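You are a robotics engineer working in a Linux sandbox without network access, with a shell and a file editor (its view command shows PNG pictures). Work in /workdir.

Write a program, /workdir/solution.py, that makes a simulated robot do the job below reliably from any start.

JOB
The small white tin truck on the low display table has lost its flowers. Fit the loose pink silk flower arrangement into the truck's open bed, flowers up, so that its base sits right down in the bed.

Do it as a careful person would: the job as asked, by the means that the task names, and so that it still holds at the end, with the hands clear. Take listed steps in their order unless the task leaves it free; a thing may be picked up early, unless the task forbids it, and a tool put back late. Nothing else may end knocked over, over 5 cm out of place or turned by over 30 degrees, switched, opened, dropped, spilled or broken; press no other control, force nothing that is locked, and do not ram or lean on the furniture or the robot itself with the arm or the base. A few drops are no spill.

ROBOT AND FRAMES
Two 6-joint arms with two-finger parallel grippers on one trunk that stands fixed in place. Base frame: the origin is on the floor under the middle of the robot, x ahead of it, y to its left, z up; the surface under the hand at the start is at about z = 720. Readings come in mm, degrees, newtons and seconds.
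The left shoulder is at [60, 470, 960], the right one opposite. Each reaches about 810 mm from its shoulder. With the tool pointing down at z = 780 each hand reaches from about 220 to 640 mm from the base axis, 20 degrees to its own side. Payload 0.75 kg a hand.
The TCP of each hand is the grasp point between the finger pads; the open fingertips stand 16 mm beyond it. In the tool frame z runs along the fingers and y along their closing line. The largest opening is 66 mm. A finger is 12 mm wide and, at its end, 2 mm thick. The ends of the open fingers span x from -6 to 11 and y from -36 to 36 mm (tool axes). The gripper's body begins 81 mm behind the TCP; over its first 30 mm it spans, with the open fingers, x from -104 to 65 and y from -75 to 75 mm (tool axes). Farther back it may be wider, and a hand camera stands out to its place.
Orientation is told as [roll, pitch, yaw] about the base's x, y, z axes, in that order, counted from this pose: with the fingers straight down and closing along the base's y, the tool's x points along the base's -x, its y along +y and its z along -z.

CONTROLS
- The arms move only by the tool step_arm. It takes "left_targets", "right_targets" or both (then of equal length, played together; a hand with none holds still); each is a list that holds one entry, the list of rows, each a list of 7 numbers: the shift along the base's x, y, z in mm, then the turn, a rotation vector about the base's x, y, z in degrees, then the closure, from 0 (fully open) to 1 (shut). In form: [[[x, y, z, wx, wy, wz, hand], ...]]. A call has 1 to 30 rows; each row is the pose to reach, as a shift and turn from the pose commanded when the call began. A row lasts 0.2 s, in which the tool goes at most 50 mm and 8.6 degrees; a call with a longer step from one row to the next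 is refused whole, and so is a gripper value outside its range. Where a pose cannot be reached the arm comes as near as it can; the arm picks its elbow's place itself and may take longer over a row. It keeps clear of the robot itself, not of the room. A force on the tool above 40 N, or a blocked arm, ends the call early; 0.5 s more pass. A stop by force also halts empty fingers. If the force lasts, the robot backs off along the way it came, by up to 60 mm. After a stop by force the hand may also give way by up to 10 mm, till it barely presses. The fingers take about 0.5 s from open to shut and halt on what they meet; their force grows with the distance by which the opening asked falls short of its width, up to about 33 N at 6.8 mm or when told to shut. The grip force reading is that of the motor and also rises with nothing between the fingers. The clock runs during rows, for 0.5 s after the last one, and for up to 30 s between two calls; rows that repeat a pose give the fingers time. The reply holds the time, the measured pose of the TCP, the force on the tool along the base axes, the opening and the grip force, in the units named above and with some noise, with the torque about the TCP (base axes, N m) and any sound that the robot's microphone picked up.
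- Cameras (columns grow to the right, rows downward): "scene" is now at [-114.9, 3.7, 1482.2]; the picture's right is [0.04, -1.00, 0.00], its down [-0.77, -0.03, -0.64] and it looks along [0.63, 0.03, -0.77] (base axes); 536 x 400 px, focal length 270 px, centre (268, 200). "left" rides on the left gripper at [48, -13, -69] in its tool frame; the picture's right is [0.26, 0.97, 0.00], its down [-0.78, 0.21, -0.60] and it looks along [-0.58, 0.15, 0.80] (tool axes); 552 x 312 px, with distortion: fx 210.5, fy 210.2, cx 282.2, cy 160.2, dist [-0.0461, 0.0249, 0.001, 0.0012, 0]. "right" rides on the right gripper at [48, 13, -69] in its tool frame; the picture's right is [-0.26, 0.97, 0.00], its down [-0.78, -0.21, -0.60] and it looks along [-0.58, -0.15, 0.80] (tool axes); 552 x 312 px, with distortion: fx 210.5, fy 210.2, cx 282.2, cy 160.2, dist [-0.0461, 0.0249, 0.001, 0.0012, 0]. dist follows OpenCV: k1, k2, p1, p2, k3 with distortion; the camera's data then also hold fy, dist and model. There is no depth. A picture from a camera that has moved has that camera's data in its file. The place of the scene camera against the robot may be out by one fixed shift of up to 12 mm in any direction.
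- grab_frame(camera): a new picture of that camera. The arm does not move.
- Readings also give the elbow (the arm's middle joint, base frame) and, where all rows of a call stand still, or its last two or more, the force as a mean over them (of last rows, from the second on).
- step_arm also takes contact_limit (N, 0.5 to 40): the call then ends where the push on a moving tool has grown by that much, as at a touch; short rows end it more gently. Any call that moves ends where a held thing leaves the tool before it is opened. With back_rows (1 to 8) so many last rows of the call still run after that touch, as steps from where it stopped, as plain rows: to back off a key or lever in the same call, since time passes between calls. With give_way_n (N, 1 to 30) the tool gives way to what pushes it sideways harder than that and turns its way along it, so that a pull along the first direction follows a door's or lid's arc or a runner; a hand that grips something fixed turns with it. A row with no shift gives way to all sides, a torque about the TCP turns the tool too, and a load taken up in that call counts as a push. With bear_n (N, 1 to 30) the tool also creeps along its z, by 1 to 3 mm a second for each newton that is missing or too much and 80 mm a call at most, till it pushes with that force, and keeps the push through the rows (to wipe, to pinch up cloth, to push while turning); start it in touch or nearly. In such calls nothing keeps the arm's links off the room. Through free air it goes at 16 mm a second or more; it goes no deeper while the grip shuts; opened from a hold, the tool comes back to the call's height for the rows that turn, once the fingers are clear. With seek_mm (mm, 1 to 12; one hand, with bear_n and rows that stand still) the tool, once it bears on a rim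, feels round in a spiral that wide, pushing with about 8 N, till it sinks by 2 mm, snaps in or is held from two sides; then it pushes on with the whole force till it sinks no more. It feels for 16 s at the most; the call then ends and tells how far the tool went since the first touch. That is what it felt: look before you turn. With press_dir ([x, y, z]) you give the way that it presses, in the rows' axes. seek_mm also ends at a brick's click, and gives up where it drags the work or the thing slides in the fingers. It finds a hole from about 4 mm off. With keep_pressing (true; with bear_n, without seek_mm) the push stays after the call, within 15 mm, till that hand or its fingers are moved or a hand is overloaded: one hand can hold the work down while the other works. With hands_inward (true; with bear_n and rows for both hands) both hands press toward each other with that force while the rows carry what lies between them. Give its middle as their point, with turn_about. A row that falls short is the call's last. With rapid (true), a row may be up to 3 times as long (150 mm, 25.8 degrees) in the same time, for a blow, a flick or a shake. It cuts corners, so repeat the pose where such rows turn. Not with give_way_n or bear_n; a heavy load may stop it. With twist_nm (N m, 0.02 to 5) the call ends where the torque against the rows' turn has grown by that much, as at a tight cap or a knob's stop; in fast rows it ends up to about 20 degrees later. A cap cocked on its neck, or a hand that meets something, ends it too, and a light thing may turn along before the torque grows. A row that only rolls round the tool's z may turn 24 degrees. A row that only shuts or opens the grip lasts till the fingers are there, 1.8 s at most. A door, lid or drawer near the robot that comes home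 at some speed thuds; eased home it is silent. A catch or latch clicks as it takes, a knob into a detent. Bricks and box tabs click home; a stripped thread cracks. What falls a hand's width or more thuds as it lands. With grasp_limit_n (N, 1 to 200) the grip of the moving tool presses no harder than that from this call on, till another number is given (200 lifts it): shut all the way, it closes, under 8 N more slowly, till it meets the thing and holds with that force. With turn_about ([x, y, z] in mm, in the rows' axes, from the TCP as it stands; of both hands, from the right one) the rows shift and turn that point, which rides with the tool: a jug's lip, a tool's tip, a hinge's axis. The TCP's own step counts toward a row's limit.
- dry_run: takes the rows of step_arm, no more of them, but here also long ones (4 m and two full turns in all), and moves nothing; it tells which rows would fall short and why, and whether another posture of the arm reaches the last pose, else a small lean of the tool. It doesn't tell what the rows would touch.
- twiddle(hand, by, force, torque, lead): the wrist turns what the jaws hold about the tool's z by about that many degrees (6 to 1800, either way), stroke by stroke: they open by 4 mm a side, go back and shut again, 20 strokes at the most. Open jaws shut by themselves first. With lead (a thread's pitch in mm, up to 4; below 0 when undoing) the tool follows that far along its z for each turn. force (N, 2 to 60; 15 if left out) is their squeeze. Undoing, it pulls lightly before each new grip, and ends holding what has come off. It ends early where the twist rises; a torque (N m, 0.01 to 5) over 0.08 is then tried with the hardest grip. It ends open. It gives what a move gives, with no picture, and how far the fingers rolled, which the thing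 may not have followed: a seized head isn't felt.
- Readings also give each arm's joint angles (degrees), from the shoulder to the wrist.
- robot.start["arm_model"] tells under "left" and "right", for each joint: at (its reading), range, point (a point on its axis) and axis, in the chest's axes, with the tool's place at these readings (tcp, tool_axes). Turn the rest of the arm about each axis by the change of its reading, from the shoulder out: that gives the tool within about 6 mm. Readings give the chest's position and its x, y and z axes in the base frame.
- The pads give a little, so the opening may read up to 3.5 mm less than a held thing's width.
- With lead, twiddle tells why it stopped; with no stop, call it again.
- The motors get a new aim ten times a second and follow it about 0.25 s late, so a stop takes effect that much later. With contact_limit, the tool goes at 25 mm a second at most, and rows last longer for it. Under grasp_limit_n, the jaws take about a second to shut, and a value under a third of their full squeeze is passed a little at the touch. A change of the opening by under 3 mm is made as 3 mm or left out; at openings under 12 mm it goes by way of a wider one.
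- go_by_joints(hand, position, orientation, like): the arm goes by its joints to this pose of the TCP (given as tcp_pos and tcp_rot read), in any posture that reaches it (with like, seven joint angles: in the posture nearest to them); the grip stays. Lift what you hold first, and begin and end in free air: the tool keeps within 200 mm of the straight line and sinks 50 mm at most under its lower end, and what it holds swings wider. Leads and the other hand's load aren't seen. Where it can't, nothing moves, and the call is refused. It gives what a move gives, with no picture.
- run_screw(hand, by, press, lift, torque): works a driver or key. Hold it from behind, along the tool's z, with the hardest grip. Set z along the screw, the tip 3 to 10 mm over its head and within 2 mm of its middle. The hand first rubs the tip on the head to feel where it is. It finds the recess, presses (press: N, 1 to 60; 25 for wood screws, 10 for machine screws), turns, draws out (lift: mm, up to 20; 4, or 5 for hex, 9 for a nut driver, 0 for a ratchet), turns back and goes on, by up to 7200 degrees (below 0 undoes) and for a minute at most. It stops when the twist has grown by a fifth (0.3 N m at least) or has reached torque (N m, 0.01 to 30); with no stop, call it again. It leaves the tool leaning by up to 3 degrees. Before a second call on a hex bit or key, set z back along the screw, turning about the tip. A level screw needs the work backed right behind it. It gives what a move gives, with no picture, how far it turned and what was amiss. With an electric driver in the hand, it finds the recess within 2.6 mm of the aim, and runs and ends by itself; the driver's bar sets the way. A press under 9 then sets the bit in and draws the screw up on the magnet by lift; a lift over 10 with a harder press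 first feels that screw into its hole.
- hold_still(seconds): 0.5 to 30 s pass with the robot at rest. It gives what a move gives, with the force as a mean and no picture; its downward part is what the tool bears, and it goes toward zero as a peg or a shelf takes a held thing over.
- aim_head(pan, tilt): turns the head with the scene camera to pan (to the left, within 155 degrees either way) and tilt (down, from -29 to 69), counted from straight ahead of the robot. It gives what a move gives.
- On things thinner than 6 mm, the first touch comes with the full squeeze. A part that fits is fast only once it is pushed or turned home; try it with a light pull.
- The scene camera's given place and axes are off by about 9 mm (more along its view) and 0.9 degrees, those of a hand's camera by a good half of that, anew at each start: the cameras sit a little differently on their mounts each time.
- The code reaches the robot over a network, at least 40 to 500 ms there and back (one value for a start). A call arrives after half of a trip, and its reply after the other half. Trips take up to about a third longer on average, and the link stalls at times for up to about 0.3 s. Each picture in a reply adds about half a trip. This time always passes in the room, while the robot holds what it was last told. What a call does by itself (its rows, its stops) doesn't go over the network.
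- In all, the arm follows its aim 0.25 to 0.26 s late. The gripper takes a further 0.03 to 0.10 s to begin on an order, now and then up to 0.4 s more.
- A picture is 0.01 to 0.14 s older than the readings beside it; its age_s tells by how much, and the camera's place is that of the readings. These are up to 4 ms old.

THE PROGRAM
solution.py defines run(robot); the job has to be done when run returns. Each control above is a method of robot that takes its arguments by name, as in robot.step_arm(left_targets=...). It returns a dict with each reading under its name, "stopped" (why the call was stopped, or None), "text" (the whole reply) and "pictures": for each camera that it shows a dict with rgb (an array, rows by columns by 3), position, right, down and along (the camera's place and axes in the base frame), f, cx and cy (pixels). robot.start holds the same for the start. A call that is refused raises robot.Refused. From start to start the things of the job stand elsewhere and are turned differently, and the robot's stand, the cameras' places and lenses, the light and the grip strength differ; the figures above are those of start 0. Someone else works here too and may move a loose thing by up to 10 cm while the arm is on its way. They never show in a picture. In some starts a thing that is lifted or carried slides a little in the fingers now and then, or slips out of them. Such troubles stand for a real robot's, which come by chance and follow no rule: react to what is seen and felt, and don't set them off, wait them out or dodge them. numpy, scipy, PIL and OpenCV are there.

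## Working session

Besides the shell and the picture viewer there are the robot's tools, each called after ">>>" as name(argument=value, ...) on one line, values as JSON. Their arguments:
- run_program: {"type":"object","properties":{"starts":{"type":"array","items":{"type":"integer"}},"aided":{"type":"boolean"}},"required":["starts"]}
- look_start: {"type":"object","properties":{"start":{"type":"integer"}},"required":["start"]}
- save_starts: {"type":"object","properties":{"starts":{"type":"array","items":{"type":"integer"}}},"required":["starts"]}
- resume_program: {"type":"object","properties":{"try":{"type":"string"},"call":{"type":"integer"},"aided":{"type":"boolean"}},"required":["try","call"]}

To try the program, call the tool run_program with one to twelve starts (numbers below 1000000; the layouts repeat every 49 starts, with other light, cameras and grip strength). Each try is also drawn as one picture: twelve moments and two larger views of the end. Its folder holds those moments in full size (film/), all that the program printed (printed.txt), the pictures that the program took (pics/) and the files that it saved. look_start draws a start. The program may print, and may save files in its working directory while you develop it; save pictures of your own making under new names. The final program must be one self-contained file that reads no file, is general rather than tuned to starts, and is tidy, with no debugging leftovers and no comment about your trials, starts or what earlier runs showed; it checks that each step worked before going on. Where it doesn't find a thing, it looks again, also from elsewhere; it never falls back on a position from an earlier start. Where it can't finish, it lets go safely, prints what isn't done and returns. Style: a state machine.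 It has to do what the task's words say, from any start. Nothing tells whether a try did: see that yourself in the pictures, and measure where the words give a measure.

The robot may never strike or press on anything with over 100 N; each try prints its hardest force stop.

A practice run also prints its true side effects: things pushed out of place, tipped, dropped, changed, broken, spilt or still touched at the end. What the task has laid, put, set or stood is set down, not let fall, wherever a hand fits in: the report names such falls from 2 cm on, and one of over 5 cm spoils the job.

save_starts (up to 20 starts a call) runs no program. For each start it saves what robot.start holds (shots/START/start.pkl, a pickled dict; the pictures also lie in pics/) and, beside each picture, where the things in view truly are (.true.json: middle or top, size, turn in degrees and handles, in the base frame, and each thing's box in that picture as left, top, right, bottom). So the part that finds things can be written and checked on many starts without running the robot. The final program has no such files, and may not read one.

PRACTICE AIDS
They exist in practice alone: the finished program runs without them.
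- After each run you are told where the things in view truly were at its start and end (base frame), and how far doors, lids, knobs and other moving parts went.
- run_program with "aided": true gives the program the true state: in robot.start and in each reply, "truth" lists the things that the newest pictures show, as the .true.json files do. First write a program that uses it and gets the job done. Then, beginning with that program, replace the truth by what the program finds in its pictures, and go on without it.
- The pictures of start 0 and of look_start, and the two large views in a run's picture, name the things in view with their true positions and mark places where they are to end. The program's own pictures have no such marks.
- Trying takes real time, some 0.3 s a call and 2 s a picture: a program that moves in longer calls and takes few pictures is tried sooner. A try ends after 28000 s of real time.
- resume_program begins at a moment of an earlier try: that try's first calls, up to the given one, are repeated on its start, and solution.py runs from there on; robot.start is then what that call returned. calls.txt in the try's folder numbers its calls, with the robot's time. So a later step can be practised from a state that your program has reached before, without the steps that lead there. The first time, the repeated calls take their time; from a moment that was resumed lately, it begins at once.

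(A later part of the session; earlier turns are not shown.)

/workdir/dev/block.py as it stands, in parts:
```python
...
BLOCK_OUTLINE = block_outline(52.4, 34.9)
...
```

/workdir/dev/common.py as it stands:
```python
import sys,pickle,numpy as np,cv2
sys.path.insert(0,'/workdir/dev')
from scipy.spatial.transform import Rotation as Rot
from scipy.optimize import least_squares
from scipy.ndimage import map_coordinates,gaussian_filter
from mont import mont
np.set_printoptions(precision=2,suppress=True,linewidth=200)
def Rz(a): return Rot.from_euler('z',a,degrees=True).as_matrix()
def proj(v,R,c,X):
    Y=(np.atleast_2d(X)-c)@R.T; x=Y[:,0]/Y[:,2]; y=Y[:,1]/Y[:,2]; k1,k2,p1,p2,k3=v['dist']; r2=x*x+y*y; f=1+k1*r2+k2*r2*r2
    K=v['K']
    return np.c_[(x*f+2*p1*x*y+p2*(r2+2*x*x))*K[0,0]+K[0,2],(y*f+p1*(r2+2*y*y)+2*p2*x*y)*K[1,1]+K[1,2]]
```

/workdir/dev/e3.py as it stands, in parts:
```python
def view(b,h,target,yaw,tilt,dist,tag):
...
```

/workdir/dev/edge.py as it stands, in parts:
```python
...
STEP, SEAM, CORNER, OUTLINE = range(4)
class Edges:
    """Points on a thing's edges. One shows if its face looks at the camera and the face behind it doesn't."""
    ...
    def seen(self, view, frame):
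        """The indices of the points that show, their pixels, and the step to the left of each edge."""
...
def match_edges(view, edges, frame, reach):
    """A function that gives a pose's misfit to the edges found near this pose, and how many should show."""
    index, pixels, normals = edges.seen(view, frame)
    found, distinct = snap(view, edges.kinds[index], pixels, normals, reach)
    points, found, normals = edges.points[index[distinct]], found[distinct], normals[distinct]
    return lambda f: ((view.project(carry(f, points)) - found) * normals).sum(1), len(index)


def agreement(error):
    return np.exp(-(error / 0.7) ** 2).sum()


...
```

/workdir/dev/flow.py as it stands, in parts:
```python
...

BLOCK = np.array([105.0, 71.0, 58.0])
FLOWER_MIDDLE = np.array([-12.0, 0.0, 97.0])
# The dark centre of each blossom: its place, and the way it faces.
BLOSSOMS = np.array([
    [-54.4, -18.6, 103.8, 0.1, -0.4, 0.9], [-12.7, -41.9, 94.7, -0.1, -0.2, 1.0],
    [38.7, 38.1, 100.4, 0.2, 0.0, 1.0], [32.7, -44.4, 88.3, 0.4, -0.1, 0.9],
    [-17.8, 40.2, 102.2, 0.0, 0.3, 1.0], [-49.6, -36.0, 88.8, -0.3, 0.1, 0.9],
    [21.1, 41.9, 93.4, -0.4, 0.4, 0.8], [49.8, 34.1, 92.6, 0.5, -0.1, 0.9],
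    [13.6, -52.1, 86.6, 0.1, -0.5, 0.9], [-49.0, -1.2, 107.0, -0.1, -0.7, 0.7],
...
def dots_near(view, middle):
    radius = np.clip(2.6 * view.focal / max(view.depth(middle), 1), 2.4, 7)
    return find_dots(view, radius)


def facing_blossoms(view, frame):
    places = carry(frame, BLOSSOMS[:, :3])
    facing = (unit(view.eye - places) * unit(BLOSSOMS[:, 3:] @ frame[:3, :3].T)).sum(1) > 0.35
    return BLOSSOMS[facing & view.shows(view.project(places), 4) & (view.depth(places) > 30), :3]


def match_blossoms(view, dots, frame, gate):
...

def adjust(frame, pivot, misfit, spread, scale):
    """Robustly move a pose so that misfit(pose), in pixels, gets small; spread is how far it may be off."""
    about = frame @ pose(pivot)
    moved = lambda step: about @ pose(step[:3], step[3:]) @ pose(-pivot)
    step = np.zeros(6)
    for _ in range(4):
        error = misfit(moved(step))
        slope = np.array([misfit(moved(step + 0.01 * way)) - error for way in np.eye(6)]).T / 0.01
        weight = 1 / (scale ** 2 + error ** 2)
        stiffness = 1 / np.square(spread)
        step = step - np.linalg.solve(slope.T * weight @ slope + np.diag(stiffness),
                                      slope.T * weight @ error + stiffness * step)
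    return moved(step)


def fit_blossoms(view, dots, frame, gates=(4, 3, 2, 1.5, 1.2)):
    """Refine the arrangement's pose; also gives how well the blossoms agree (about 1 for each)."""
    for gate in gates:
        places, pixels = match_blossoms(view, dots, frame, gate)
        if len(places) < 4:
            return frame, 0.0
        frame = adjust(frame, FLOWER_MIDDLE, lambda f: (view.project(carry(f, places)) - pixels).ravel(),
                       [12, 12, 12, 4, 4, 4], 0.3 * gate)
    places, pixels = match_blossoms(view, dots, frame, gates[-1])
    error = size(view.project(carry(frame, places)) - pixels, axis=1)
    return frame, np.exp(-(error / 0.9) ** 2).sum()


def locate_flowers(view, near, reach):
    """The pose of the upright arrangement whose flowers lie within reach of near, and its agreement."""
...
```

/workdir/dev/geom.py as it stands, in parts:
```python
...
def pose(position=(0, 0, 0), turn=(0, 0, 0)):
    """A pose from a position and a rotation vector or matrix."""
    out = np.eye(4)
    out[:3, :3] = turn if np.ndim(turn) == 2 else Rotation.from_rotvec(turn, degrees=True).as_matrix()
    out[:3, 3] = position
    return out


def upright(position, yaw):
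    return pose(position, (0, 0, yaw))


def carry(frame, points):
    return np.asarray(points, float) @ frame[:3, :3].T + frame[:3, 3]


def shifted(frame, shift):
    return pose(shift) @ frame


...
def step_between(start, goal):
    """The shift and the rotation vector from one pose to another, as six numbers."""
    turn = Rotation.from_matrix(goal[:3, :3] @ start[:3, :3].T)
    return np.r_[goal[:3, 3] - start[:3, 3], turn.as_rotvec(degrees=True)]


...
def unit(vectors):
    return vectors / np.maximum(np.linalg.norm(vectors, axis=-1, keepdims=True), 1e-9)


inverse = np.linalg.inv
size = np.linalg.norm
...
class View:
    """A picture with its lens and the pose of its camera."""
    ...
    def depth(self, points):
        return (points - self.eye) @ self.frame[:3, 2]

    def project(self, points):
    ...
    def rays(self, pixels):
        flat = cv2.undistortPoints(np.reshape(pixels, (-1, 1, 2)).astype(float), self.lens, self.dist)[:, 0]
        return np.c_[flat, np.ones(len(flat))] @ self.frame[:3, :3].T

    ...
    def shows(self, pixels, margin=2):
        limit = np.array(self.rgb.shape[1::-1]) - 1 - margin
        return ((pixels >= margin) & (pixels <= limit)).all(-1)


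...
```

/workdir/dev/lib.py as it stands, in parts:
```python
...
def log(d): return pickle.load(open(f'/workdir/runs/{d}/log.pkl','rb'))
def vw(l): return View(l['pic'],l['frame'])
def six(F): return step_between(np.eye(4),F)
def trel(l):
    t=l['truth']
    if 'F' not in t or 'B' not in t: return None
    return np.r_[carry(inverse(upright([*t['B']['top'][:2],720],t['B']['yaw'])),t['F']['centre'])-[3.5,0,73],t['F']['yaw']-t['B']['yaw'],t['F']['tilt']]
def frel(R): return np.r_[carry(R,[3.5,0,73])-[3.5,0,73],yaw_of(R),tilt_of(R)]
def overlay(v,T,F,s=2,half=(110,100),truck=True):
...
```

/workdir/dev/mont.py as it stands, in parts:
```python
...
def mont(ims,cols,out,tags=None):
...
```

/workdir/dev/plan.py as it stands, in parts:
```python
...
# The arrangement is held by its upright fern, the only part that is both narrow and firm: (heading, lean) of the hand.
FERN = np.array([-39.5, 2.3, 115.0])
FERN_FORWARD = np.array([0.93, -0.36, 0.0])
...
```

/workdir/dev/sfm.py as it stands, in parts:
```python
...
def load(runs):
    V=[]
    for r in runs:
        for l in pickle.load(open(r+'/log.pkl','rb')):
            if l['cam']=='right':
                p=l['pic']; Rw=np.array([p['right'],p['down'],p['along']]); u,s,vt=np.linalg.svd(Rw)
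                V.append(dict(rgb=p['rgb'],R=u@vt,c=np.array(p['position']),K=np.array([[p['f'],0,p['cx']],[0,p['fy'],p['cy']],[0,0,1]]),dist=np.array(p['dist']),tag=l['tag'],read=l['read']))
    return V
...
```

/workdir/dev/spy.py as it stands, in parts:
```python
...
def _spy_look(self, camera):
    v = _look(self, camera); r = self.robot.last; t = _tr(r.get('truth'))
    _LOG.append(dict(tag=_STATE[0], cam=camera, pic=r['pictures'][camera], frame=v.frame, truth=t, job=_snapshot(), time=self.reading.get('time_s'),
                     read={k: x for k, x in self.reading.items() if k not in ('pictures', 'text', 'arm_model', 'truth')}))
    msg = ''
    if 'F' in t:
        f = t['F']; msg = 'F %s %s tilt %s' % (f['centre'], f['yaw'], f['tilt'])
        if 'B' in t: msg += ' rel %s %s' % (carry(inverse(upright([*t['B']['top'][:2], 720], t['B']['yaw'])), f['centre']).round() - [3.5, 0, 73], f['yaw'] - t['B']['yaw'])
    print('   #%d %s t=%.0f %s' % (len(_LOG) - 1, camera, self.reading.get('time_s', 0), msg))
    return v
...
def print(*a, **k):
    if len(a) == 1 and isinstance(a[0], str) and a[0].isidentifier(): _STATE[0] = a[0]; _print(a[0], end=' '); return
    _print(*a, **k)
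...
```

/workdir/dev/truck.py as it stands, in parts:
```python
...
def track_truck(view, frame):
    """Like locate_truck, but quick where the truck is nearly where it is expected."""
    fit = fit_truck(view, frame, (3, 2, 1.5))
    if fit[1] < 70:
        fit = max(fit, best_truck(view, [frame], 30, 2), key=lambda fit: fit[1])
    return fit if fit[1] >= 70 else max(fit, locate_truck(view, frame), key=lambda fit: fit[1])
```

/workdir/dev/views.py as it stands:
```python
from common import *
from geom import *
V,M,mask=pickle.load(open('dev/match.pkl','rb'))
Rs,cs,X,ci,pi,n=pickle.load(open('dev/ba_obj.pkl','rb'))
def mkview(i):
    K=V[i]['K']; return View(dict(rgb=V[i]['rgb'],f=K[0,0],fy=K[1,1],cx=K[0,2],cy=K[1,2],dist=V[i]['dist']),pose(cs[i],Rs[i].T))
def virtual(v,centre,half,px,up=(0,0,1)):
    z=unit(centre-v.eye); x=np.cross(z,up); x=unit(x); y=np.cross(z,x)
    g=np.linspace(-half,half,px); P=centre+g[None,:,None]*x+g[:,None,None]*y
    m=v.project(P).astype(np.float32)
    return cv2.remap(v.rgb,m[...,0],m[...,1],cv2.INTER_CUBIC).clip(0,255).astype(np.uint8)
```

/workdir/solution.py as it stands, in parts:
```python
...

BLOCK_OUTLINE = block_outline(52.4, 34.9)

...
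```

```bash
cd /workdir; cat > dev/ba3.py <<'E'
import sys; sys.path.insert(0,'dev')
from lib import *
from views import mkview
import views as _v
from scipy.sparse import lil_matrix
S=pickle.load(open('dev/scan.pkl','rb'))
W=[mkview(i) for i in range(93)]; names=[f'o{i}' for i in range(93)]
for s,i,pic,fr,q,d in S:
    if d>=4.0: W.append(View(pic,fr)); names.append(f's{s}_{i}')
print(len(W))
I=np.eye(4)
det=[dots_near(v,FLOWER_MIDDLE) if v.depth(FLOWER_MIDDLE)>90 else np.zeros((0,2)) for v in W]
def setpose(v,fr): v.frame=fr; v.eye=fr[:3,3]
def assoc(X,gate):
    O=[]
    for i,(v,d) in enumerate(zip(W,det)):
        if not len(d): continue
        g=size(v.project(X)[:,None]-d[None],axis=2); j=g.argmin(1); k=g.argmin(0)
        O+=[(i,p,*d[j[p]]) for p in range(len(X)) if g[p,j[p]]<gate and k[j[p]]==p]
    return np.array(O)
def grow(X):
    dirs=unit(np.array([v.eye for v in W])-FLOWER_MIDDLE)
    free=[]
    for v,d in zip(W,det):
        free.append(d[size(v.project(X)[:,None]-d[None],axis=2).min(0)>1.0] if len(d) else d)
    cand=[]
    for i,j in itertools.combinations(range(len(W)),2):
        if not 0.88<dirs[i]@dirs[j]<0.985 or max(dirs[i,2],dirs[j,2])>.75 or not len(free[i]) or not len(free[j]): continue
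        a,b=unit(W[i].rays(free[i]))[:,None],unit(W[j].rays(free[j]))[None]; nn=np.cross(a,b); t=W[j].eye-W[i].eye
        ok=np.abs(unit(nn)@t)<.3; s=(np.cross(t,b)*nn).sum(-1)/(nn*nn).sum(-1); P=(W[i].eye+a*s[...,None])[ok]
        cand+=list(P[(np.abs(P[:,:2]).max(1)<92)&(P[:,2]>50)&(P[:,2]<125)])
    cand=np.array(cand); cnt=sum((size(v.project(cand)[:,None]-d[None],axis=2).min(1)<.7)*1 for v,d in zip(W,free) if len(d))
    new=[]
    for k in np.argsort(-cnt):
        x=cand[k]
        if cnt[k]<9: break
        if any(size(x-l)<4 for l in list(X)+new): continue
        for it in range(2):
            o=[]
            for i in range(len(W)):
                if not len(free[i]): continue
                e=size(free[i]-W[i].project(x),axis=1); j=e.argmin()
                if e[j]<.8: o.append((i,free[i][j]))
            if len(o)<9: break
            r=least_squares(lambda x:np.concatenate([W[i].project(x)-u for i,u in o]),x,loss='cauchy',f_scale=.3); x=r.x
        if len(o)<9 or np.sqrt(np.mean(r.fun**2))>.27: continue
        new.append(x)
        for i,u in o: free[i]=free[i][size(free[i]-u,axis=1)>0]
    return np.r_[X,np.array(new).reshape(-1,3)]
def refit(X,N,gate):
    O=assoc(X,gate)
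    O=O[[ (unit(W[int(o[0])].eye-X[int(o[1])])@N[int(o[1])])>0.2 for o in O]]
    for it in range(3):
        for i,v in enumerate(W):
            o=O[O[:,0]==i]
            if len(o)<4: continue
            P=X[o[:,1].astype(int)]; om,count=match_edges(v,BLOCK_OUTLINE,I,1.5) if i>=93 else (lambda f:np.zeros(0),0)
            F=adjust(I,FLOWER_MIDDLE,lambda f:np.r_[om(f)*.6,(v.project(carry(f,P))-o[:,2:]).ravel()],[3,3,3,1,1,1] if i>=93 else [.3,.3,.3,.1,.1,.1],.35)
            setpose(v,inverse(F)@v.frame)
        for p in range(len(X)):
            o=O[O[:,1]==p]
            if len(o)<4: continue
            X[p]=least_squares(lambda x:np.concatenate([W[int(a[0])].project(x)-a[2:] for a in o]),X[p],loss='cauchy',f_scale=.3).x
    return X
NN=unit(np.random.default_rng(0).normal(size=(3000,3)))
def stats(X):
    O=assoc(X,.9); out=[]; eyes=np.array([v.eye for v in W])
    for p,x in enumerate(X):
        o=O[O[:,1]==p]; seen=np.zeros(len(W)); seen[o[:,0].astype(int)]=1
        d=unit(eyes-x); inpic=np.array([v.shows(v.project(x),4) and len(dd)>0 for v,dd in zip(W,det)])
        sc=((np.clip((d@NN.T-.5)*6,-1,1))*((seen*3-1)*inpic)[:,None]).sum(0); m=NN[sc.argmax()]
        e=np.sqrt(np.mean([size(W[int(a[0])].project(x)-a[2:])**2 for a in o])/2) if len(o) else 9
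        f=(d@m>.5)&inpic
        out.append(np.r_[x,m,len(o),e,seen[f].mean() if f.any() else 0])
    return np.array(out)
if __name__=='__main__':
    X=BLOSSOMS[:,:3].copy(); T=stats(X)
    for it in range(3):
        X=refit(X,T[:,3:6],1.3); X=grow(X); T=stats(X); keep=(T[:,8]>.3)&(T[:,6]>=8); X,T=X[keep],T[keep]; print(len(X))
    X=refit(X,T[:,3:6],1.0); T=stats(X)
    np.set_printoptions(precision=2); print(T)
    pickle.dump((T,[(n,v.frame) for n,v in zip(names,W)]),open('dev/ba3.pkl','wb'))
E
time python3 dev/ba3.py
```

```text
154
44
47
49
[[-54.35 -18.62 103.81  -0.13  -0.23   0.96 127.     0.13   0.94]
 [-12.72 -41.91  94.7   -0.25  -0.21   0.95 119.     0.16   0.91]
 [ 38.7   38.12 100.42   0.24  -0.01   0.97  84.     0.12   0.94]
 [ 32.7  -44.38  88.38   0.4    0.05   0.91  71.     0.19   0.8 ]
 [-17.79  40.21 102.22  -0.07   0.25   0.97  93.     0.24   0.9 ]
 [-49.6  -36.01  88.95  -0.18  -0.26   0.95  96.     0.22   0.75]
 [ 21.1   41.87  93.56  -0.04   0.46   0.89  68.     0.18   0.78]
 [ 49.73  34.11  92.67   0.5   -0.11   0.86  57.     0.11   0.85]
 [ 13.55 -52.09  86.53   0.12  -0.46   0.88  80.     0.21   0.79]
 [-48.98  -1.19 106.9    0.08  -0.21   0.98  90.     0.22   0.69]
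 [ 28.8   29.68 100.46   0.3    0.34   0.89  60.     0.19   0.78]
 [-64.87   3.55 106.7   -0.11   0.52   0.85  80.     0.18   0.87]
 [  2.18 -36.65  93.73   0.22  -0.67   0.7   51.     0.17   0.65]
 [  0.1  -48.51  92.1    0.61  -0.56   0.57  39.     0.18   0.73]
 [-57.97  37.06  88.55   0.18   0.72   0.67  41.     0.26   0.66]
 [-55.96 -42.21  86.48  -0.45  -0.22   0.86  78.     0.19   0.65]
 [-71.66 -10.78 103.7   -0.66  -0.1    0.75  66.     0.18   0.89]
 [ 42.66  22.62  94.83   0.78  -0.34   0.52  22.     0.13   0.67]
 [-69.83 -43.72  77.19  -0.67  -0.18   0.72  53.     0.22   0.88]
 [ -4.69 -55.08  81.66   0.28  -0.87   0.41  28.     0.17   0.82]
 [-52.53  48.74  83.07  -0.06   0.81   0.58  28.     0.16   0.81]
 [-66.71  13.54  91.73  -0.2    0.82   0.54  36.     0.32   0.85]
 [-44.15 -49.48  71.22   0.57  -0.81   0.1   25.     0.23   0.83]
 [-67.88 -22.56  92.85  -0.46  -0.72   0.51  46.     0.23   0.76]
 [-58.44 -52.95  78.89  -0.48  -0.66   0.58  40.     0.24   0.82]
 [-19.89 -45.59  83.8   -0.46  -0.84   0.28  35.     0.2    0.84]
 [ 29.33 -58.1   80.28   0.24  -0.81   0.54  32.     0.35   0.76]
 [-78.15  -0.51  91.56  -0.77  -0.21   0.61  49.     0.27   0.81]
 [ 42.64  47.72  91.35   0.35   0.72   0.6   20.     0.24   1.  ]
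 [ 50.3   36.91  76.96   0.94  -0.08   0.32  11.     0.24   0.9 ]
 [ 11.73 -45.37  92.6    0.08  -0.59   0.81  53.     0.22   0.57]
 [-60.02 -26.6  102.97   0.24  -0.81   0.54  46.     0.2    0.61]
 [ 16.86 -45.48  94.88  -0.16  -0.75   0.64  38.     0.26   0.4 ]
 [-20.03  27.14 107.96  -0.96   0.27   0.07  42.     0.34   0.54]
 [-46.4  -24.58 101.44   0.12  -0.52   0.84  61.     0.31   0.55]
 [ 20.23 -63.34  82.96   0.59  -0.75   0.3   20.     0.23   0.94]
 [-38.93  41.34  88.2   -0.99  -0.12   0.08  25.     0.33   0.42]
 [  3.64  44.46 101.42   0.95   0.21   0.24  13.     0.3    0.69]
 [-64.12 -30.6   81.64  -0.98  -0.15   0.16  16.     0.26   0.45]
 [-64.9  -41.74  88.     0.08   0.61   0.79  50.     0.27   0.47]
 [ 23.16 -59.37  64.64  -0.49  -0.85  -0.18  11.     0.21   0.91]
 [-71.8    0.45 113.59  -0.1    0.82  -0.56  13.     0.28   1.  ]
 [-31.18  -1.09 111.2   -0.67  -0.56  -0.49  16.     0.34   0.5 ]
 [ 26.87 -51.24  96.82   0.78   0.41   0.47  24.     0.29   0.5 ]
 [-42.95  35.83  87.7   -0.58   0.56   0.59  29.     0.33   0.49]
 [ -5.86 -47.68 100.41  -0.06   0.99   0.11  34.     0.35   0.47]
 [ 23.12 -48.    96.85  -0.78  -0.29  -0.56  12.     0.28   0.55]
 [-37.65  43.84  99.66  -0.61   0.79   0.09  11.     0.33   0.47]
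 [-48.62  10.6  112.55   0.25   0.92  -0.31  11.     0.34   0.5 ]]
real	1m47.803s
user	1m46.526s
sys	0m6.479s
```

```bash
cd /workdir; cat > /tmp/p.py <<'E'
import sys; sys.path.insert(0,'dev')
from lib import *
L=log('020_start2'); ims=[];tags=[]
for i in (7,9,10,11,12,13,14,16):
    l=L[i]; v=vw(l); T,sc=track_truck(v,l['job']['truck_for']['right']); t=trel(l)
    best=None; dots=dots_near(v,carry(T,[0,0,190]))
    for pitch in (-4,-2,0,2,4):
      for roll in (-3,0,3):
        R=pose(t[:3]+[3.5,0,73],(0,0,t[3]))@pose(turn=(roll,pitch,0))@pose([-3.5,0,-73])
        F,s=fit_blossoms(v,dots,T@R)
        if best is None or s>best[0]: best=(s,F)
    s,F=best; R=inverse(T)@F
    print(i,round(sc),'%.1f'%s,t,frel(R),six(R)[3:])
    ims.append(overlay(v,T,F,3,(75,100))); tags.append(i)
mont(ims,4,'/tmp/a.png',tags)
E
python3 /tmp/p.py
```

```text
7 83 6.8 [-21.5   0.  100.   -3.    2. ] [-24.1  -4.1 103.1  -2.3   2.1] [ 0.9  1.9 -2.3]
9 58 4.7 [ 0.5 -1.  96.   0.   3. ] [-2.7 -3.8 99.4 -0.   2.1] [ 0.2  2.1 -0. ]
10 78 4.1 [ 0.5 -2.  96.   0.   3. ] [ -7.6 -18.   97.2  -6.    1.9] [ 0.7  1.7 -6. ]
11 78 0.0 [ 0.5 -2.  96.   0.   3. ] [ 0.5 -2.  96.  -0.   5. ] [-3. -4. -0.]
12 82 6.3 [ 0.5 -2.  95.   0.   3. ] [-2.7 -6.  99.   0.3  2.5] [1.1 2.2 0.3]
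13 92 6.8 [ 0.5 -2.  94.   0.   3. ] [-1.9 -6.6 97.1  0.4  2.9] [0.7 2.8 0.4]
14 91 3.6 [ 0.5 -2.  94.   0.   3. ] [-5.2 -3.6 89.4  3.1  7.6] [-0.4  7.6  3.1]
16 70 2.9 [ 2.5  2.  96.   0.   4. ] [-2.  -1.4 95.8  1.5  5. ] [-0.4  5.   1.5]
```

View /tmp/a.png

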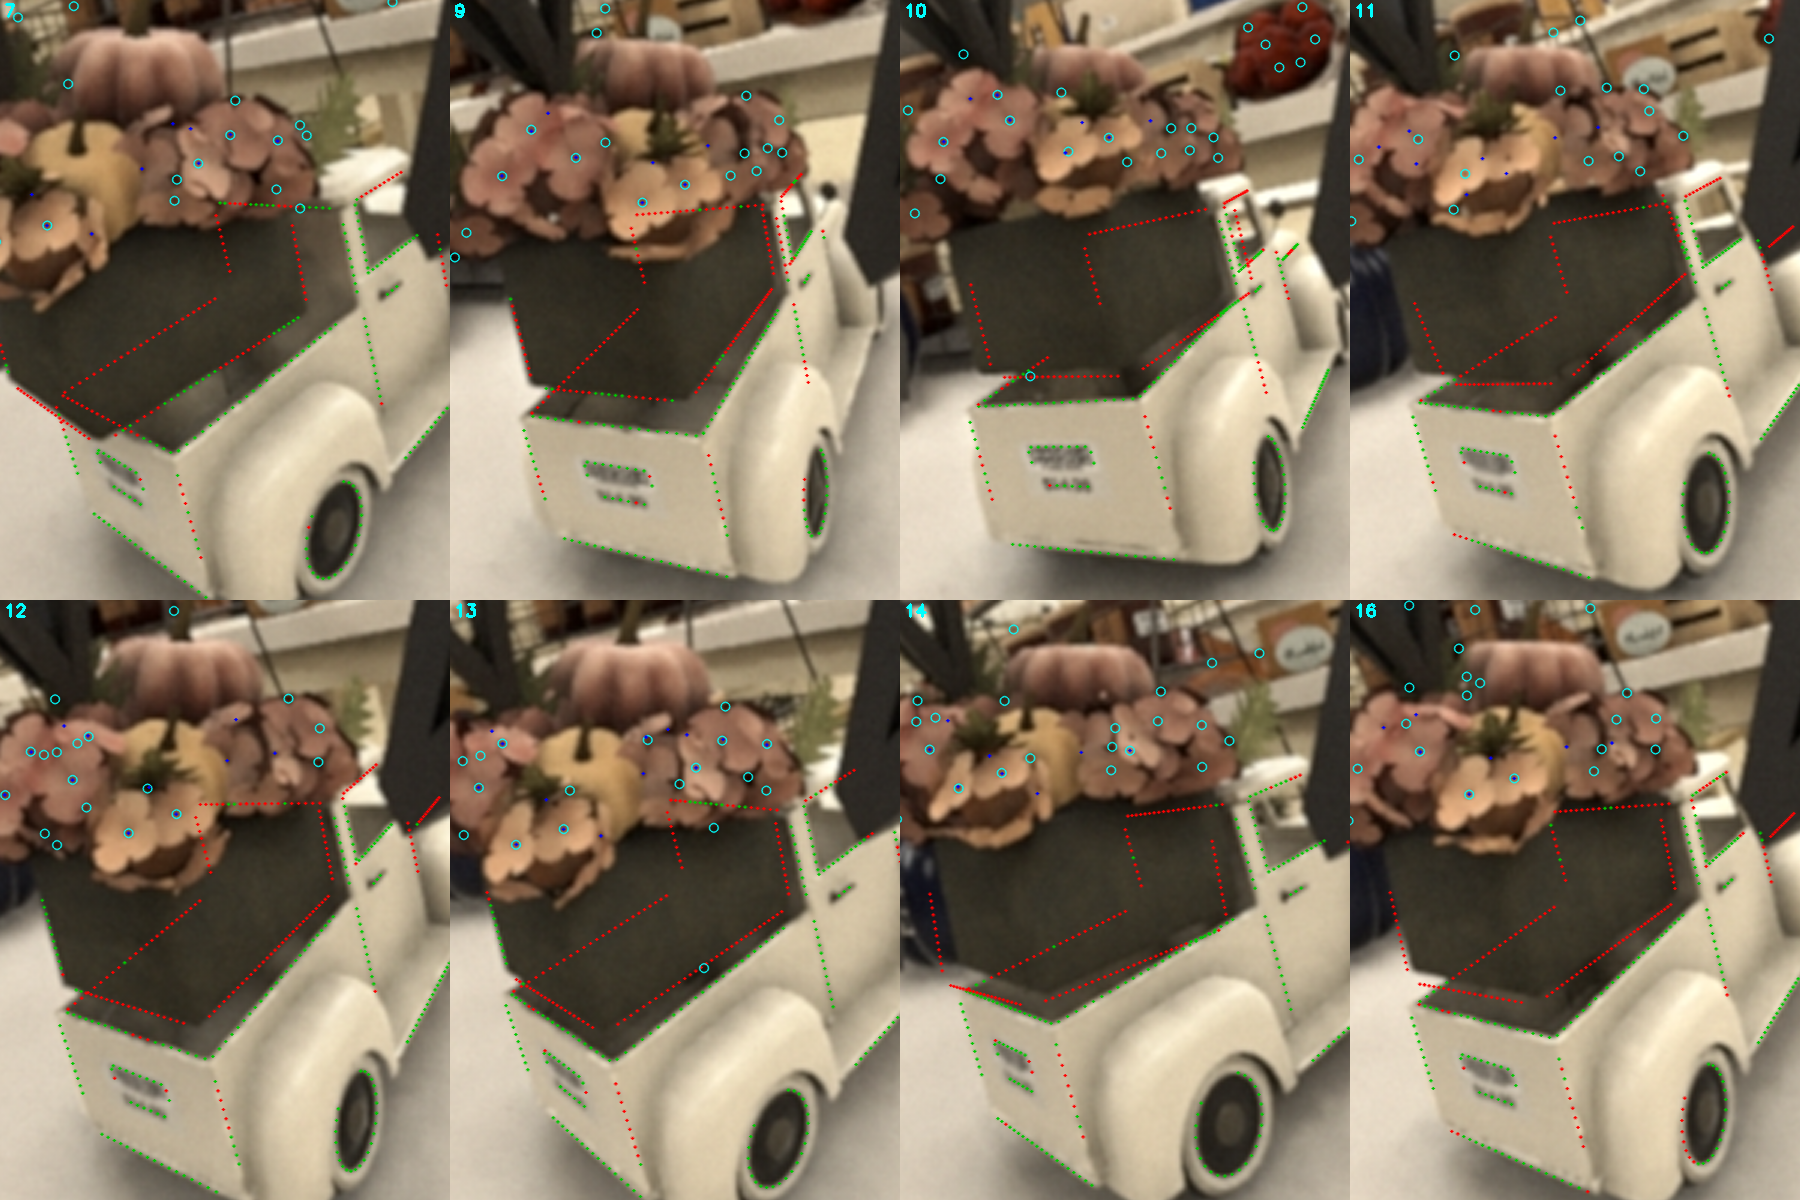

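```bash
cd /workdir; cat > /tmp/p.py <<'E'
import sys,glob; sys.path.insert(0,'dev')
from lib import *
import json
for t in json.load(open('shots/0/pics/000_scene.true.json'))['things']:
    if 'truck' in t['name'] or 'flower arr' in t['name']: print(t)
rows=[]
for d in sorted(glob.glob('runs/01[5-9]*/log.pkl')+glob.glob('runs/020*/log.pkl')):
    L=pickle.load(open(d,'rb'))
    for i,l in enumerate(L):
        if l['cam']=='scene' or 'job' not in l or not l['job'].get('truck_for'): continue
        t=trel(l)
        if t is None or t[2]!=0 or t[4]!=0: continue
        v=vw(l); T0=l['job']['truck_for'].get(l['cam'],l['job']['truck'])
        if not v.shows(v.project(carry(T0,[0,0,60])),20): continue
        R=upright(t[:3]+[3.5,0,0],t[3])@pose([-3.5,0,0])
        if not v.shows(v.project(carry(T0@R,FLOWER_MIDDLE)),30): continue
        T,sc=track_truck(v,T0)
        if sc<50: continue
        F,s=locate_flowers(v,carry(T@R,FLOWER_MIDDLE),30)
        if s<7: continue
        e=carry(inverse(T),v.eye); E=inverse(T)@F
        rows.append((e,carry(E,FLOWER_MIDDLE),carry(R,FLOWER_MIDDLE),sc,s))
        print(d[5:-8],i,round(sc),round(s,1),'eye',e.round(),'err',carry(E,FLOWER_MIDDLE)-carry(R,FLOWER_MIDDLE),step_between(R,E)[3:])
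pickle.dump(rows,open('/tmp/rows.pkl','wb'))
E
time python3 /tmp/p.py
```

```text
{'name': 'small silk flower arrangement', 'centre': [328.0, -152.0, 793.0], 'size': [183.0, 140.0, 146.0], 'yaw': -180.0, 'tilt': 0, 'foot_top_z': [720.0, 866.0], 'box': [302, 205, 351, 261]}
{'name': 'third top-shelf truck bed', 'top': [467.0, 50.0, 751.0], 'size': [113.0, 79.0], 'yaw': 0.0}
{'name': 'third top-shelf truck rear wheels', 'centre': [458.0, 50.0, 747.0], 'moves': 'turns', 'axis': [0.0, 1.0, 0.0], 'pivot': [458.0, 50.0, 747.0], 'now': 0.0, 'shut_open': [0.0, 360.0]}
{'name': 'small tin truck', 'centre': [555.0, 50.0, 804.0], 'size': [296.0, 127.0, 122.0], 'yaw': 0.0, 'tilt': 0, 'foot_top_z': [743.0, 866.0], 'box': [241, 160, 280, 220]}
018_start4 12 151 13.2 eye [-161. -210.  299.] err [-0.2 -0.2  5. ] [ 0.1 -0.7  0.1]
020_start14 5 131 15.1 eye [-201. -167.  295.] err [-0.8 -0.3  5.6] [-0.5 -0.4  0.2]
020_start14 7 141 14.6 eye [-208. -170.  286.] err [-0.7 -1.   6. ] [ 0.2 -0.1  0.4]
020_start14 10 143 13.5 eye [-208. -171.  288.] err [-0.6 -0.6  5.3] [ 0.1 -0.4  0. ]
020_start14 12 132 13.7 eye [-209. -171.  287.] err [-0.4 -0.8  5.8] [0.2 0.  0.1]
020_start14 14 138 13.7 eye [-209. -171.  286.] err [-0.8 -0.3  5.4] [-0.3 -0.6 -0.2]
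020_start14 16 140 13.7 eye [-210. -171.  286.] err [-0.8 -0.7  5.4] [ 0.3 -0.3 -0. ]
020_start14 18 142 13.8 eye [-210. -172.  286.] err [-0.6 -0.7  5.6] [-0.1 -0.3 -0. ]
020_start14 20 138 14.6 eye [-210. -170.  285.] err [-0.7 -0.6  5.5] [ 0.2 -0.3  0.1]
020_start14 22 144 14.4 eye [-208. -172.  287.] err [-0.2 -1.1  6. ] [-0.  -0.3  0.2]
020_start14 24 143 13.7 eye [-210. -171.  285.] err [-0.6 -0.3  5.3] [ 0.2 -0.6 -0.1]
020_start2 3 130 7.4 eye [-223. -251.  272.] err [-1.5  1.   0.2] [ 1.1 -0.8  0.4]
020_start4 5 152 13.4 eye [-164. -213.  299.] err [-0.8 -0.6  5.2] [0.3 0.1 0.4]
020_start9 3 114 10.3 eye [-129. -203.  275.] err [-0.3  0.2  4.5] [ 0.2 -0.4 -0.1]
020_start9 5 161 15.0 eye [-200. -198.  291.] err [-1.3 -0.8  6.1] [ 0.  -0.2 -0.1]
real	0m26.043s
user	0m31.029s
sys	0m0.606s
```

```bash
cd /workdir; cat > /tmp/p.py <<'E'
import sys,glob; sys.path.insert(0,'dev')
from lib import *
rows=[]
for d in sorted(glob.glob('runs/01[7-9]*/log.pkl')+glob.glob('runs/020*/log.pkl')):
    L=pickle.load(open(d,'rb'))
    for i,l in enumerate(L):
        if l['cam']=='scene' or 'job' not in l or not l['job'].get('truck_for'): continue
        t=trel(l)
        if t is None or t[4]>8 or abs(l['truth'].get('T',{}).get('tilt',0))>0: continue
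        v=vw(l); T0=l['job']['truck_for'].get(l['cam'],l['job']['truck'])
        if t[2]>0 and l['cam']==l['job']['hand']: continue
        if not v.shows(v.project(carry(T0,[0,0,60])),20): continue
        R=upright(t[:3]+[3.5,0,0],t[3])@pose([-3.5,0,0])
        if not v.shows(v.project(carry(T0@R,FLOWER_MIDDLE)),10): continue
        T,sc=track_truck(v,T0)
        if sc<50: continue
        dots=dots_near(v,carry(T@R,FLOWER_MIDDLE)); best=(0,)
        for pitch,roll in ([(0,0)] if t[2]==0 else itertools.product((-2,0,2,4,6),(-3,0,3))):
            G=T@pose(t[:3]+[3.5,0,73],(0,0,t[3]))@pose(turn=(roll,pitch,0))@pose([-3.5,0,-73])
            G=shifted(G,-0.024*(carry(G,FLOWER_MIDDLE)-v.eye)+[0,0,2.3])
            F,s=fit_blossoms(v,dots,G)
            if s>best[0]: best=(s,F)
        if best[0]<5.5: continue
        s,F=best; e=carry(inverse(T),v.eye); E=inverse(T)@F
        rows.append((e,E,t,sc,s))
        print(d[5:-8],i,round(sc),round(s,1),'eye',e.round(),'err',frel(E)-t)
pickle.dump(rows,open('/tmp/rows.pkl','wb'))
def res(p): return np.concatenate([e+p[0]*(carry(E,p[1:])-e)-t[:3]-[3.5,0,73] for e,E,t,sc,s in rows])
r=least_squares(res,[1,3.5,0,73],loss='soft_l1'); np.set_printoptions(precision=3); print(r.x); np.set_printoptions(precision=1); print(r.fun.reshape(-1,3).T)
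E
time python3 /tmp/p.py
```

```text
018_start4 12 151 13.2 eye [-161. -210.  299.] err [ 0.1 -0.2  5.2  0.1  0.7]
018_start4 30 72 5.8 eye [ -98. -238.  233.] err [-1.5 -4.9  3.1 -0.7  0.7]
018_start4 31 86 8.5 eye [ -97. -236.  233.] err [-1.5 -3.   2.2  0.1 -0. ]
018_start4 32 81 8.7 eye [ -98. -236.  233.] err [-0.5 -3.5  2.6 -0.4  0.4]
018_start4 33 91 8.5 eye [-102. -236.  233.] err [-1.8 -3.5  2.1  0.6 -0.6]
018_start4 34 94 8.7 eye [-132. -237.  232.] err [-1.8 -5.   3.  -0.3 -0.5]
018_start4 35 107 8.7 eye [-138. -237.  233.] err [-1.8 -4.9  2.5  0.3 -0.3]
018_start4 36 104 7.5 eye [-138. -237.  233.] err [-2.8 -4.6  2.2  0.1  0.3]
018_start4 37 121 8.2 eye [-145. -238.  232.] err [-1.7 -5.2  3.9 -0.2  0.1]
018_start4 38 119 7.7 eye [-150. -238.  232.] err [-2.  -5.   3.9 -0.3  0.2]
018_start4 39 114 7.8 eye [-152. -237.  233.] err [-1.8 -3.9  2.3 -0.4  0. ]
018_start4 40 113 8.7 eye [-155. -237.  233.] err [-2.6 -4.6  2.6  0.1 -0.2]
020_start14 5 131 15.1 eye [-201. -167.  295.] err [-0.6 -0.5  5.8  0.2  0.6]
020_start14 7 141 14.6 eye [-208. -170.  286.] err [-0.6 -0.8  6.   0.4  0.2]
020_start14 10 143 13.5 eye [-208. -171.  288.] err [-0.4 -0.5  5.4  0.   0.4]
020_start14 12 132 13.7 eye [-209. -171.  287.] err [-0.4 -0.7  5.8  0.1  0.2]
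020_start14 14 138 13.7 eye [-209. -171.  286.] err [-0.6 -0.4  5.6 -0.2  0.7]
020_start14 16 140 13.7 eye [-210. -171.  286.] err [-0.7 -0.6  5.4 -0.   0.4]
020_start14 18 142 13.8 eye [-210. -172.  286.] err [-0.5 -0.7  5.7 -0.   0.3]
020_start14 20 138 14.6 eye [-210. -170.  285.] err [-0.6 -0.5  5.5  0.1  0.3]
020_start14 22 144 14.4 eye [-208. -172.  287.] err [-0.  -1.   6.1  0.2  0.3]
020_start14 24 143 13.7 eye [-210. -171.  285.] err [-0.4 -0.3  5.4 -0.1  0.6]
020_start2 3 130 7.4 eye [-223. -251.  272.] err [-1.1  1.6  0.5  0.4  1.4]
020_start2 7 83 6.8 eye [-158. -211.  222.] err [-2.6 -4.1  3.1  0.7  0.1]
020_start2 12 82 6.3 eye [-187. -183.  233.] err [-3.2 -4.   4.   0.3 -0.5]
020_start2 13 92 6.8 eye [-143. -220.  231.] err [-2.4 -4.6  3.1  0.4 -0.1]
020_start4 5 152 13.4 eye [-164. -213.  299.] err [-0.7 -0.4  5.2  0.4  0.3]
020_start4 8 80 6.8 eye [-134. -227.  222.] err [-1.  -1.1  1.3 -0.5 -0. ]
020_start4 10 64 6.0 eye [-240. -148.  223.] err [-3.7 -3.1  3.4 -0.4  0.2]
020_start4 14 118 7.9 eye [-164. -219.  229.] err [-2.7 -4.5  3.4  0.   0. ]
020_start4 15 114 5.9 eye [-171. -241.  174.] err [-2.8 -4.6  1.1  0.1  0.2]
020_start9 3 114 10.3 eye [-129. -203.  275.] err [-0.1  0.2  4.6 -0.1  0.5]
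020_start9 5 161 15.0 eye [-200. -198.  291.] err [-1.2 -0.8  6.1 -0.1  0.2]
[ 1.02   2.877 -0.204 71.493]
[[ 0.6 -0.4 -0.4  0.9 -0.4  0.1  0.4 -0.7  0.5  0.4  0.6 -0.2 -0.1 -0.   0.1  0.1 -0.  -0.1  0.1  0.   0.5  0.2 -0.7 -0.6 -0.3 -0.3 -0.2  0.5  0.1 -0.4 -0.3  0.7 -0.5]
 [ 0.1 -0.3  1.   0.9  1.  -0.3 -0.3 -0.3 -0.5 -0.5  0.6 -0.1  0.1 -0.1  0.1 -0.1  0.2 -0.  -0.1  0.1 -0.4  0.3  1.5 -0.2 -0.8 -0.7  0.1  3.1 -0.5 -0.6 -0.2 -0.1 -0.2]
 [-0.7  0.3  0.  -0.2 -0.6  0.2 -0.4 -0.2  1.1  1.1 -0.3 -0.2  0.   0.4 -0.2  0.2  0.  -0.1  0.1 -0.1  0.5 -0.2 -5.   0.7  1.3  0.4 -0.7 -1.2  0.9  0.7 -0.6 -0.7  0.5]]
real	0m53.498s
user	1m9.094s
sys	0m0.638s
```

```bash
cd /workdir; cat > /tmp/p.py <<'E'
import sys,re; sys.path.insert(0,'dev')
from lib import *
T,_=pickle.load(open('dev/ba3.pkl','rb'))
rows=[t[:6] for k,t in enumerate(T) if k<30 or k in (30,31,34,35,37,40,41)]
for b in BLOSSOMS:
    if min(size(b[:3]-r[:3]) for r in rows)>3: rows.append(b)
rows=np.array(rows); rows[:,:3]*=1.02; rows=rows[np.argsort(rows[:,0])]
txt=['[%.1f, %.1f, %.1f, %.1f, %.1f, %.1f]'%tuple(np.round(r,1)+0.0) for r in rows]
body='\n'.join('    '+', '.join(txt[i:i+2])+',' for i in range(0,len(txt),2))
s=open('dev/flow.py').read()
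s=re.sub(r'BLOSSOMS = np.array\(\[\n.*?\n\]\)','BLOSSOMS = np.array([\n'+body+'\n])',s,flags=re.S)
s=s.replace('[105.0, 71.0, 58.0]','[107.0, 72.0, 59.0]').replace('[-12.0, 0.0, 97.0]','[-12.0, 0.0, 99.0]')
open('dev/flow.py','w').write(s); print(len(rows))
E
cp -r dev /tmp/dev_before_scale; python3 /tmp/p.py
sed -i 's/block_outline(52.4, 34.9)/block_outline(53.4, 35.6)/' dev/block.py
sed -i 's/FERN = np.array(\[-39.5, 2.3, 115.0\])/FERN = np.array([-41.5, 2.8, 120.0])/' dev/plan.py
sed -i 's/\[3.5,0,73\]/[2.9,-.2,73]/g' dev/lib.py; sed -i 's/\[3.5, 0, 73\]/[2.9, 0, 73]/' dev/spy.py
cat > dev/block.py <<'E'


# ---------------------------------------------------------------- the arrangement, seen from the side

def block_outline(half_length, half_width):
    """Each side's bottom edge, and its upright edges where the next side is turned away."""
    chains = []
    for quarter in range(4):
        side = upright(np.zeros(3), 90 * quarter)
        out, half = (half_width, half_length) if quarter % 2 else (half_length, half_width)
        face, left = side[:3, 0], side[:3, 1]
        chains += [(STEP, face, (0, 0, -1), carry(side, [(out, half - 5, 0), (out, 5 - half, 0)])),
                   (STEP, face, -left, carry(side, [(out, -half, 4), (out, -half, 40)])),
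                   (STEP, face, left, carry(side, [(out, half, 40), (out, half, 4)]))]
    return Edges(chains, 3)


BLOCK_OUTLINE = block_outline(53.4, 35.6)
OUTLINE_WEIGHT = 0.3                # what an edge point counts for beside a blossom


def fit_block(view, dots, frame, reaches=(2.5, 2, 1.5, 1.2)):
    """Refine the arrangement's pose by its blossoms and its block's outline; also gives how well they agree."""
    for reach in reaches:
        outline_misfit, _ = match_edges(view, BLOCK_OUTLINE, frame, reach)
        places, pixels = match_blossoms(view, dots, frame, reach)
        misfit = lambda f: np.r_[(view.project(carry(f, places)) - pixels).ravel(), OUTLINE_WEIGHT * outline_misfit(f)]
        frame = adjust(frame, FLOWER_MIDDLE, misfit, [10, 10, 10, 4, 4, 4], 0.25 * reach)
    return frame, blossom_score(view, dots, frame), agreement(outline_misfit(frame))


def slide_blossoms(view, dots, guesses, reach):
    """Slide each guessed pose over the picture to where most blossoms fall on dots; best first."""
    ranked = []
    for frame in guesses:
        pixels = view.project(carry(frame, facing_blossoms(view, frame)))
        shifts = (dots - pixels[:, None]).reshape(-1, 2)
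        shifts = shifts[size(shifts, axis=1) < reach]
        if len(shifts):
            kinship = np.exp(-(size(shifts - shifts[:, None], axis=2) / 1.6) ** 2)
            votes = kinship.sum(1)
            ranked.append((votes.max(), frame, pixels.mean(0), kinship[votes.argmax()] @ shifts / votes.max()))
    ranked.sort(key=lambda entry: -entry[0])
    for _, frame, pixel, shift in ranked:
        before, after = view.rays([pixel, pixel + shift])
        yield shifted(frame, (after - before) * view.depth(carry(frame, FLOWER_MIDDLE)))


def locate_hanging(view, frame):
    """Look for the arrangement near this pose; it may have swung about its fern."""
    dots = dots_near(view, carry(frame, FLOWER_MIDDLE))
    sight = carry(frame, FLOWER_MIDDLE) - view.eye
    turns = itertools.product((-3, 0, 3), (-3, 0, 3, 6, 9, 12), (-6, -3, 0, 3, 6))
    guesses = (shifted(frame @ pose(FERN, turn) @ pose(-FERN), farther * sight)
               for turn in turns for farther in (-0.03, 0, 0.03))
    fits = [fit_block(view, dots, guess) for guess in itertools.islice(slide_blossoms(view, dots, guesses, 25), 12)]
    return max(fits, key=lambda fit: fit[1] + 0.08 * fit[2], default=(None, 0.0, 0.0))
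E
python3 - <<'E'
s=open('/workdir/dev/flow.py').read()
s=s.replace('''    places, pixels = match_blossoms(view, dots, frame, gates[-1])
    error = size(view.project(carry(frame, places)) - pixels, axis=1)
    return frame, np.exp(-(error / 0.9) ** 2).sum()
''','''    return frame, blossom_score(view, dots, frame)
''')
s=s.replace('''def adjust(frame''','''def blossom_score(view, dots, frame):
    """How well the blossoms agree with the dots: about 1 for each."""
    places, pixels = match_blossoms(view, dots, frame, 1.2)
    return np.exp(-(size(view.project(carry(frame, places)) - pixels, axis=1) / 0.9) ** 2).sum()


def adjust(frame''')
s=s.replace("also gives how well the blossoms agree (about 1 for each).","also gives its score.")
open('/workdir/dev/flow.py','w').write(s)
E
cat > dev/tobs.py <<'E'
import sys,glob; sys.path.insert(0,'dev')
from lib import *
rng=np.random.default_rng(0)
for d in sys.argv[1:]:
    L=log(d)
    for i,l in enumerate(L):
        if l['cam']=='scene' or l['cam']==l['job']['hand']: continue
        t=trel(l)
        if t is None or t[4]>12 or t[2]==0 or abs(l['truth'].get('T',{}).get('tilt',0))>0: continue
        v=vw(l); T0=l['job']['truck_for'].get(l['cam']); T,sc=track_truck(v,T0)
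        if sc<45: print(d,i,'truck',round(sc)); continue
        G=T@upright(t[:3]+rng.normal(size=3)*4,t[3]+rng.normal()*2)
        t0=time.time(); F,s,q=locate_hanging(v,G); t0=time.time()-t0
        e=carry(inverse(T),v.eye)-t[:3]-FLOWER_MIDDLE; E=inverse(T)@F
        print(d,i,'T%d d%.1f o%d'%(sc,s,q),'az%.0f el%.0f r%.0f'%(np.degrees(np.arctan2(-e[1],-e[0])),np.degrees(np.arctan2(e[2],size(e[:2]))),size(e)),'z',t[2],'err',frel(E)-t,six(E)[3:5],'%.1fs'%t0)
E
python3 dev/tobs.py 018_start4 020_start2 020_start4 020_start9
```

```text
40
018_start4 29 T75 d8.1 o9 az72 el7 r242 z 104.0 err [-0.9 -0.4 -1.7  1.2 -2. ] [ 6.  -0.2] 1.2s
018_start4 30 T72 d7.8 o39 az73 el9 r258 z 92.0 err [-0.4 -0.4  0.4 -0.9  0.7] [5.7 0.3] 1.2s
018_start4 31 T85 d8.6 o41 az71 el3 r231 z 124.0 err [-0.2  1.   0.1 -0.3  0. ] [3.  0.1] 1.2s
018_start4 32 T81 d9.7 o35 az70 el9 r258 z 92.0 err [ 1.1  0.7 -0.1 -0.9  0.3] [ 0.3 -0.1] 1.4s
018_start4 33 T91 d9.4 o43 az70 el8 r274 z 94.0 err [-0.1  0.9 -0.7  0.  -0.4] [-3.5  2.9] 1.5s
018_start4 34 T93 d9.7 o38 az67 el8 r289 z 91.0 err [ 0.  -0.6 -0.  -0.4 -0.3] [-4.3 -2. ] 1.4s
018_start4 35 T106 d9.7 o56 az64 el9 r291 z 90.0 err [ 0.6 -0.3 -0.2 -0.1 -0.4] [-4.6 -0.5] 1.5s
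018_start4 36 T103 d9.3 o49 az63 el5 r274 z 109.0 err [-0.4 -0.1 -0.1 -0.3  0.2] [-5.1 -0.7] 1.6s
018_start4 37 T120 d10.1 o61 az63 el8 r296 z 90.0 err [ 0.1 -0.8  1.  -0.1 -0.2] [ 0.1 -0.8] 1.7s
018_start4 38 T118 d8.6 o54 az61 el8 r286 z 91.0 err [ 0.  -0.8  0.8 -0.3  0.3] [-1.6 -1.6] 1.3s
018_start4 39 T114 d8.8 o56 az60 el6 r283 z 105.0 err [ 0.3  0.4 -0.4 -0.4 -0.1] [-1.  -1.6] 1.4s
018_start4 40 T113 d9.8 o55 az60 el8 r287 z 94.0 err [ 0.1 -0.2 -0.2 -0.2 -0.2] [-1.  -1.4] 1.8s
020_start2 7 T83 d6.5 o57 az59 el5 r247 z 100.0 err [0.4 0.4 0.5 0.1 0.1] [0.9 2. ] 1.2s
020_start2 9 T58 d4.8 o63 az33 el6 r260 z 96.0 err [ 0.  -0.3  1.   0.1 -0.5] [0.5 2.4] 1.1s
020_start2 10 T78 d4.2 o50 az34 el-6 r282 z 96.0 err [-0.1 -0.7 -0.   0.1 -0.4] [0.9 2.5] 0.9s
020_start2 11 T77 d2.9 o24 az46 el-3 r280 z 96.0 err [-4.9 -9.4 -3.1 -1.1  1.1] [-0.5  4.1] 0.9s
020_start2 12 T81 d5.4 o48 az46 el9 r256 z 95.0 err [-0.8 -1.6  1.5  0.2 -0.4] [1.  2.4] 1.1s
020_start2 13 T91 d7.8 o37 az59 el9 r258 z 94.0 err [-0.2 -0.6  0.7  0.2 -0. ] [0.8 2.8] 1.2s
020_start2 14 T90 d5.6 o36 az59 el-3 r280 z 94.0 err [ 0.2 -0.7 -0.1 -0.1  0.1] [0.7 3. ] 1.2s
020_start2 15 T76 d3.9 o36 az46 el4 r266 z 94.0 err [ 0.3 -0.7  0.5  0.6 -0.2] [0.6 2.7] 0.8s
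020_start2 16 T70 d3.0 o44 az47 el3 r272 z 96.0 err [-0.8 -2.4  1.3 -0.  -0.4] [1.2 3.4] 1.0s
020_start2 18 T92 d4.9 o52 az46 el5 r276 z 85.0 err [-2.6 -3.6  0.4 -0.8 -0. ] [3. 0.] 1.0s
020_start4 8 T80 d6.9 o39 az67 el5 r248 z 99.0 err [ 0.8  3.1 -1.5 -0.9  0.3] [-0.8  1. ] 1.0s
020_start4 10 T63 d6.8 o51 az34 el7 r270 z 93.0 err [ 0.4 -0.3  1.2 -0.5  0.2] [0.2 5.2] 1.4s
020_start4 11 T99 d5.7 o56 az35 el-4 r289 z 93.0 err [-0.8 -1.1  0.4 -0.2  0.4] [0.2 5.4] 1.3s
020_start4 12 T102 d5.7 o52 az46 el-3 r287 z 93.0 err [-0.4 -1.2  0.5 -0.9  0. ] [0.3 5. ] 1.1s
020_start4 13 T103 d4.7 o44 az44 el8 r269 z 93.0 err [-4.3 -7.  -1.  -1.4  2.1] [-1.3  7. ] 1.2s
020_start4 14 T117 d7.9 o39 az56 el8 r267 z 92.0 err [-0.7 -0.6  0.6  0.2  0.3] [-0.1  5.3] 1.4s
020_start4 15 T114 d6.3 o48 az57 el-3 r287 z 92.0 err [ 0.6 -0.3 -0.4 -0.8  0.3] [0.3 5.3] 1.0s
020_start4 16 T105 d4.9 o31 az45 el4 r278 z 91.0 err [-0.8 -0.4  0.6  0.1 -0.5] [0.5 5.5] 1.2s
020_start4 17 T115 d5.7 o49 az45 el3 r281 z 94.0 err [-0.4 -1.3  0.9 -0.2 -0.1] [0.5 5.8] 1.1s
020_start4 19 T96 d4.7 o21 az44 el6 r285 z 79.0 err [-5.  -6.9 -3.5 -1.3  2.3] [-1.4 11.2] 0.8s
```

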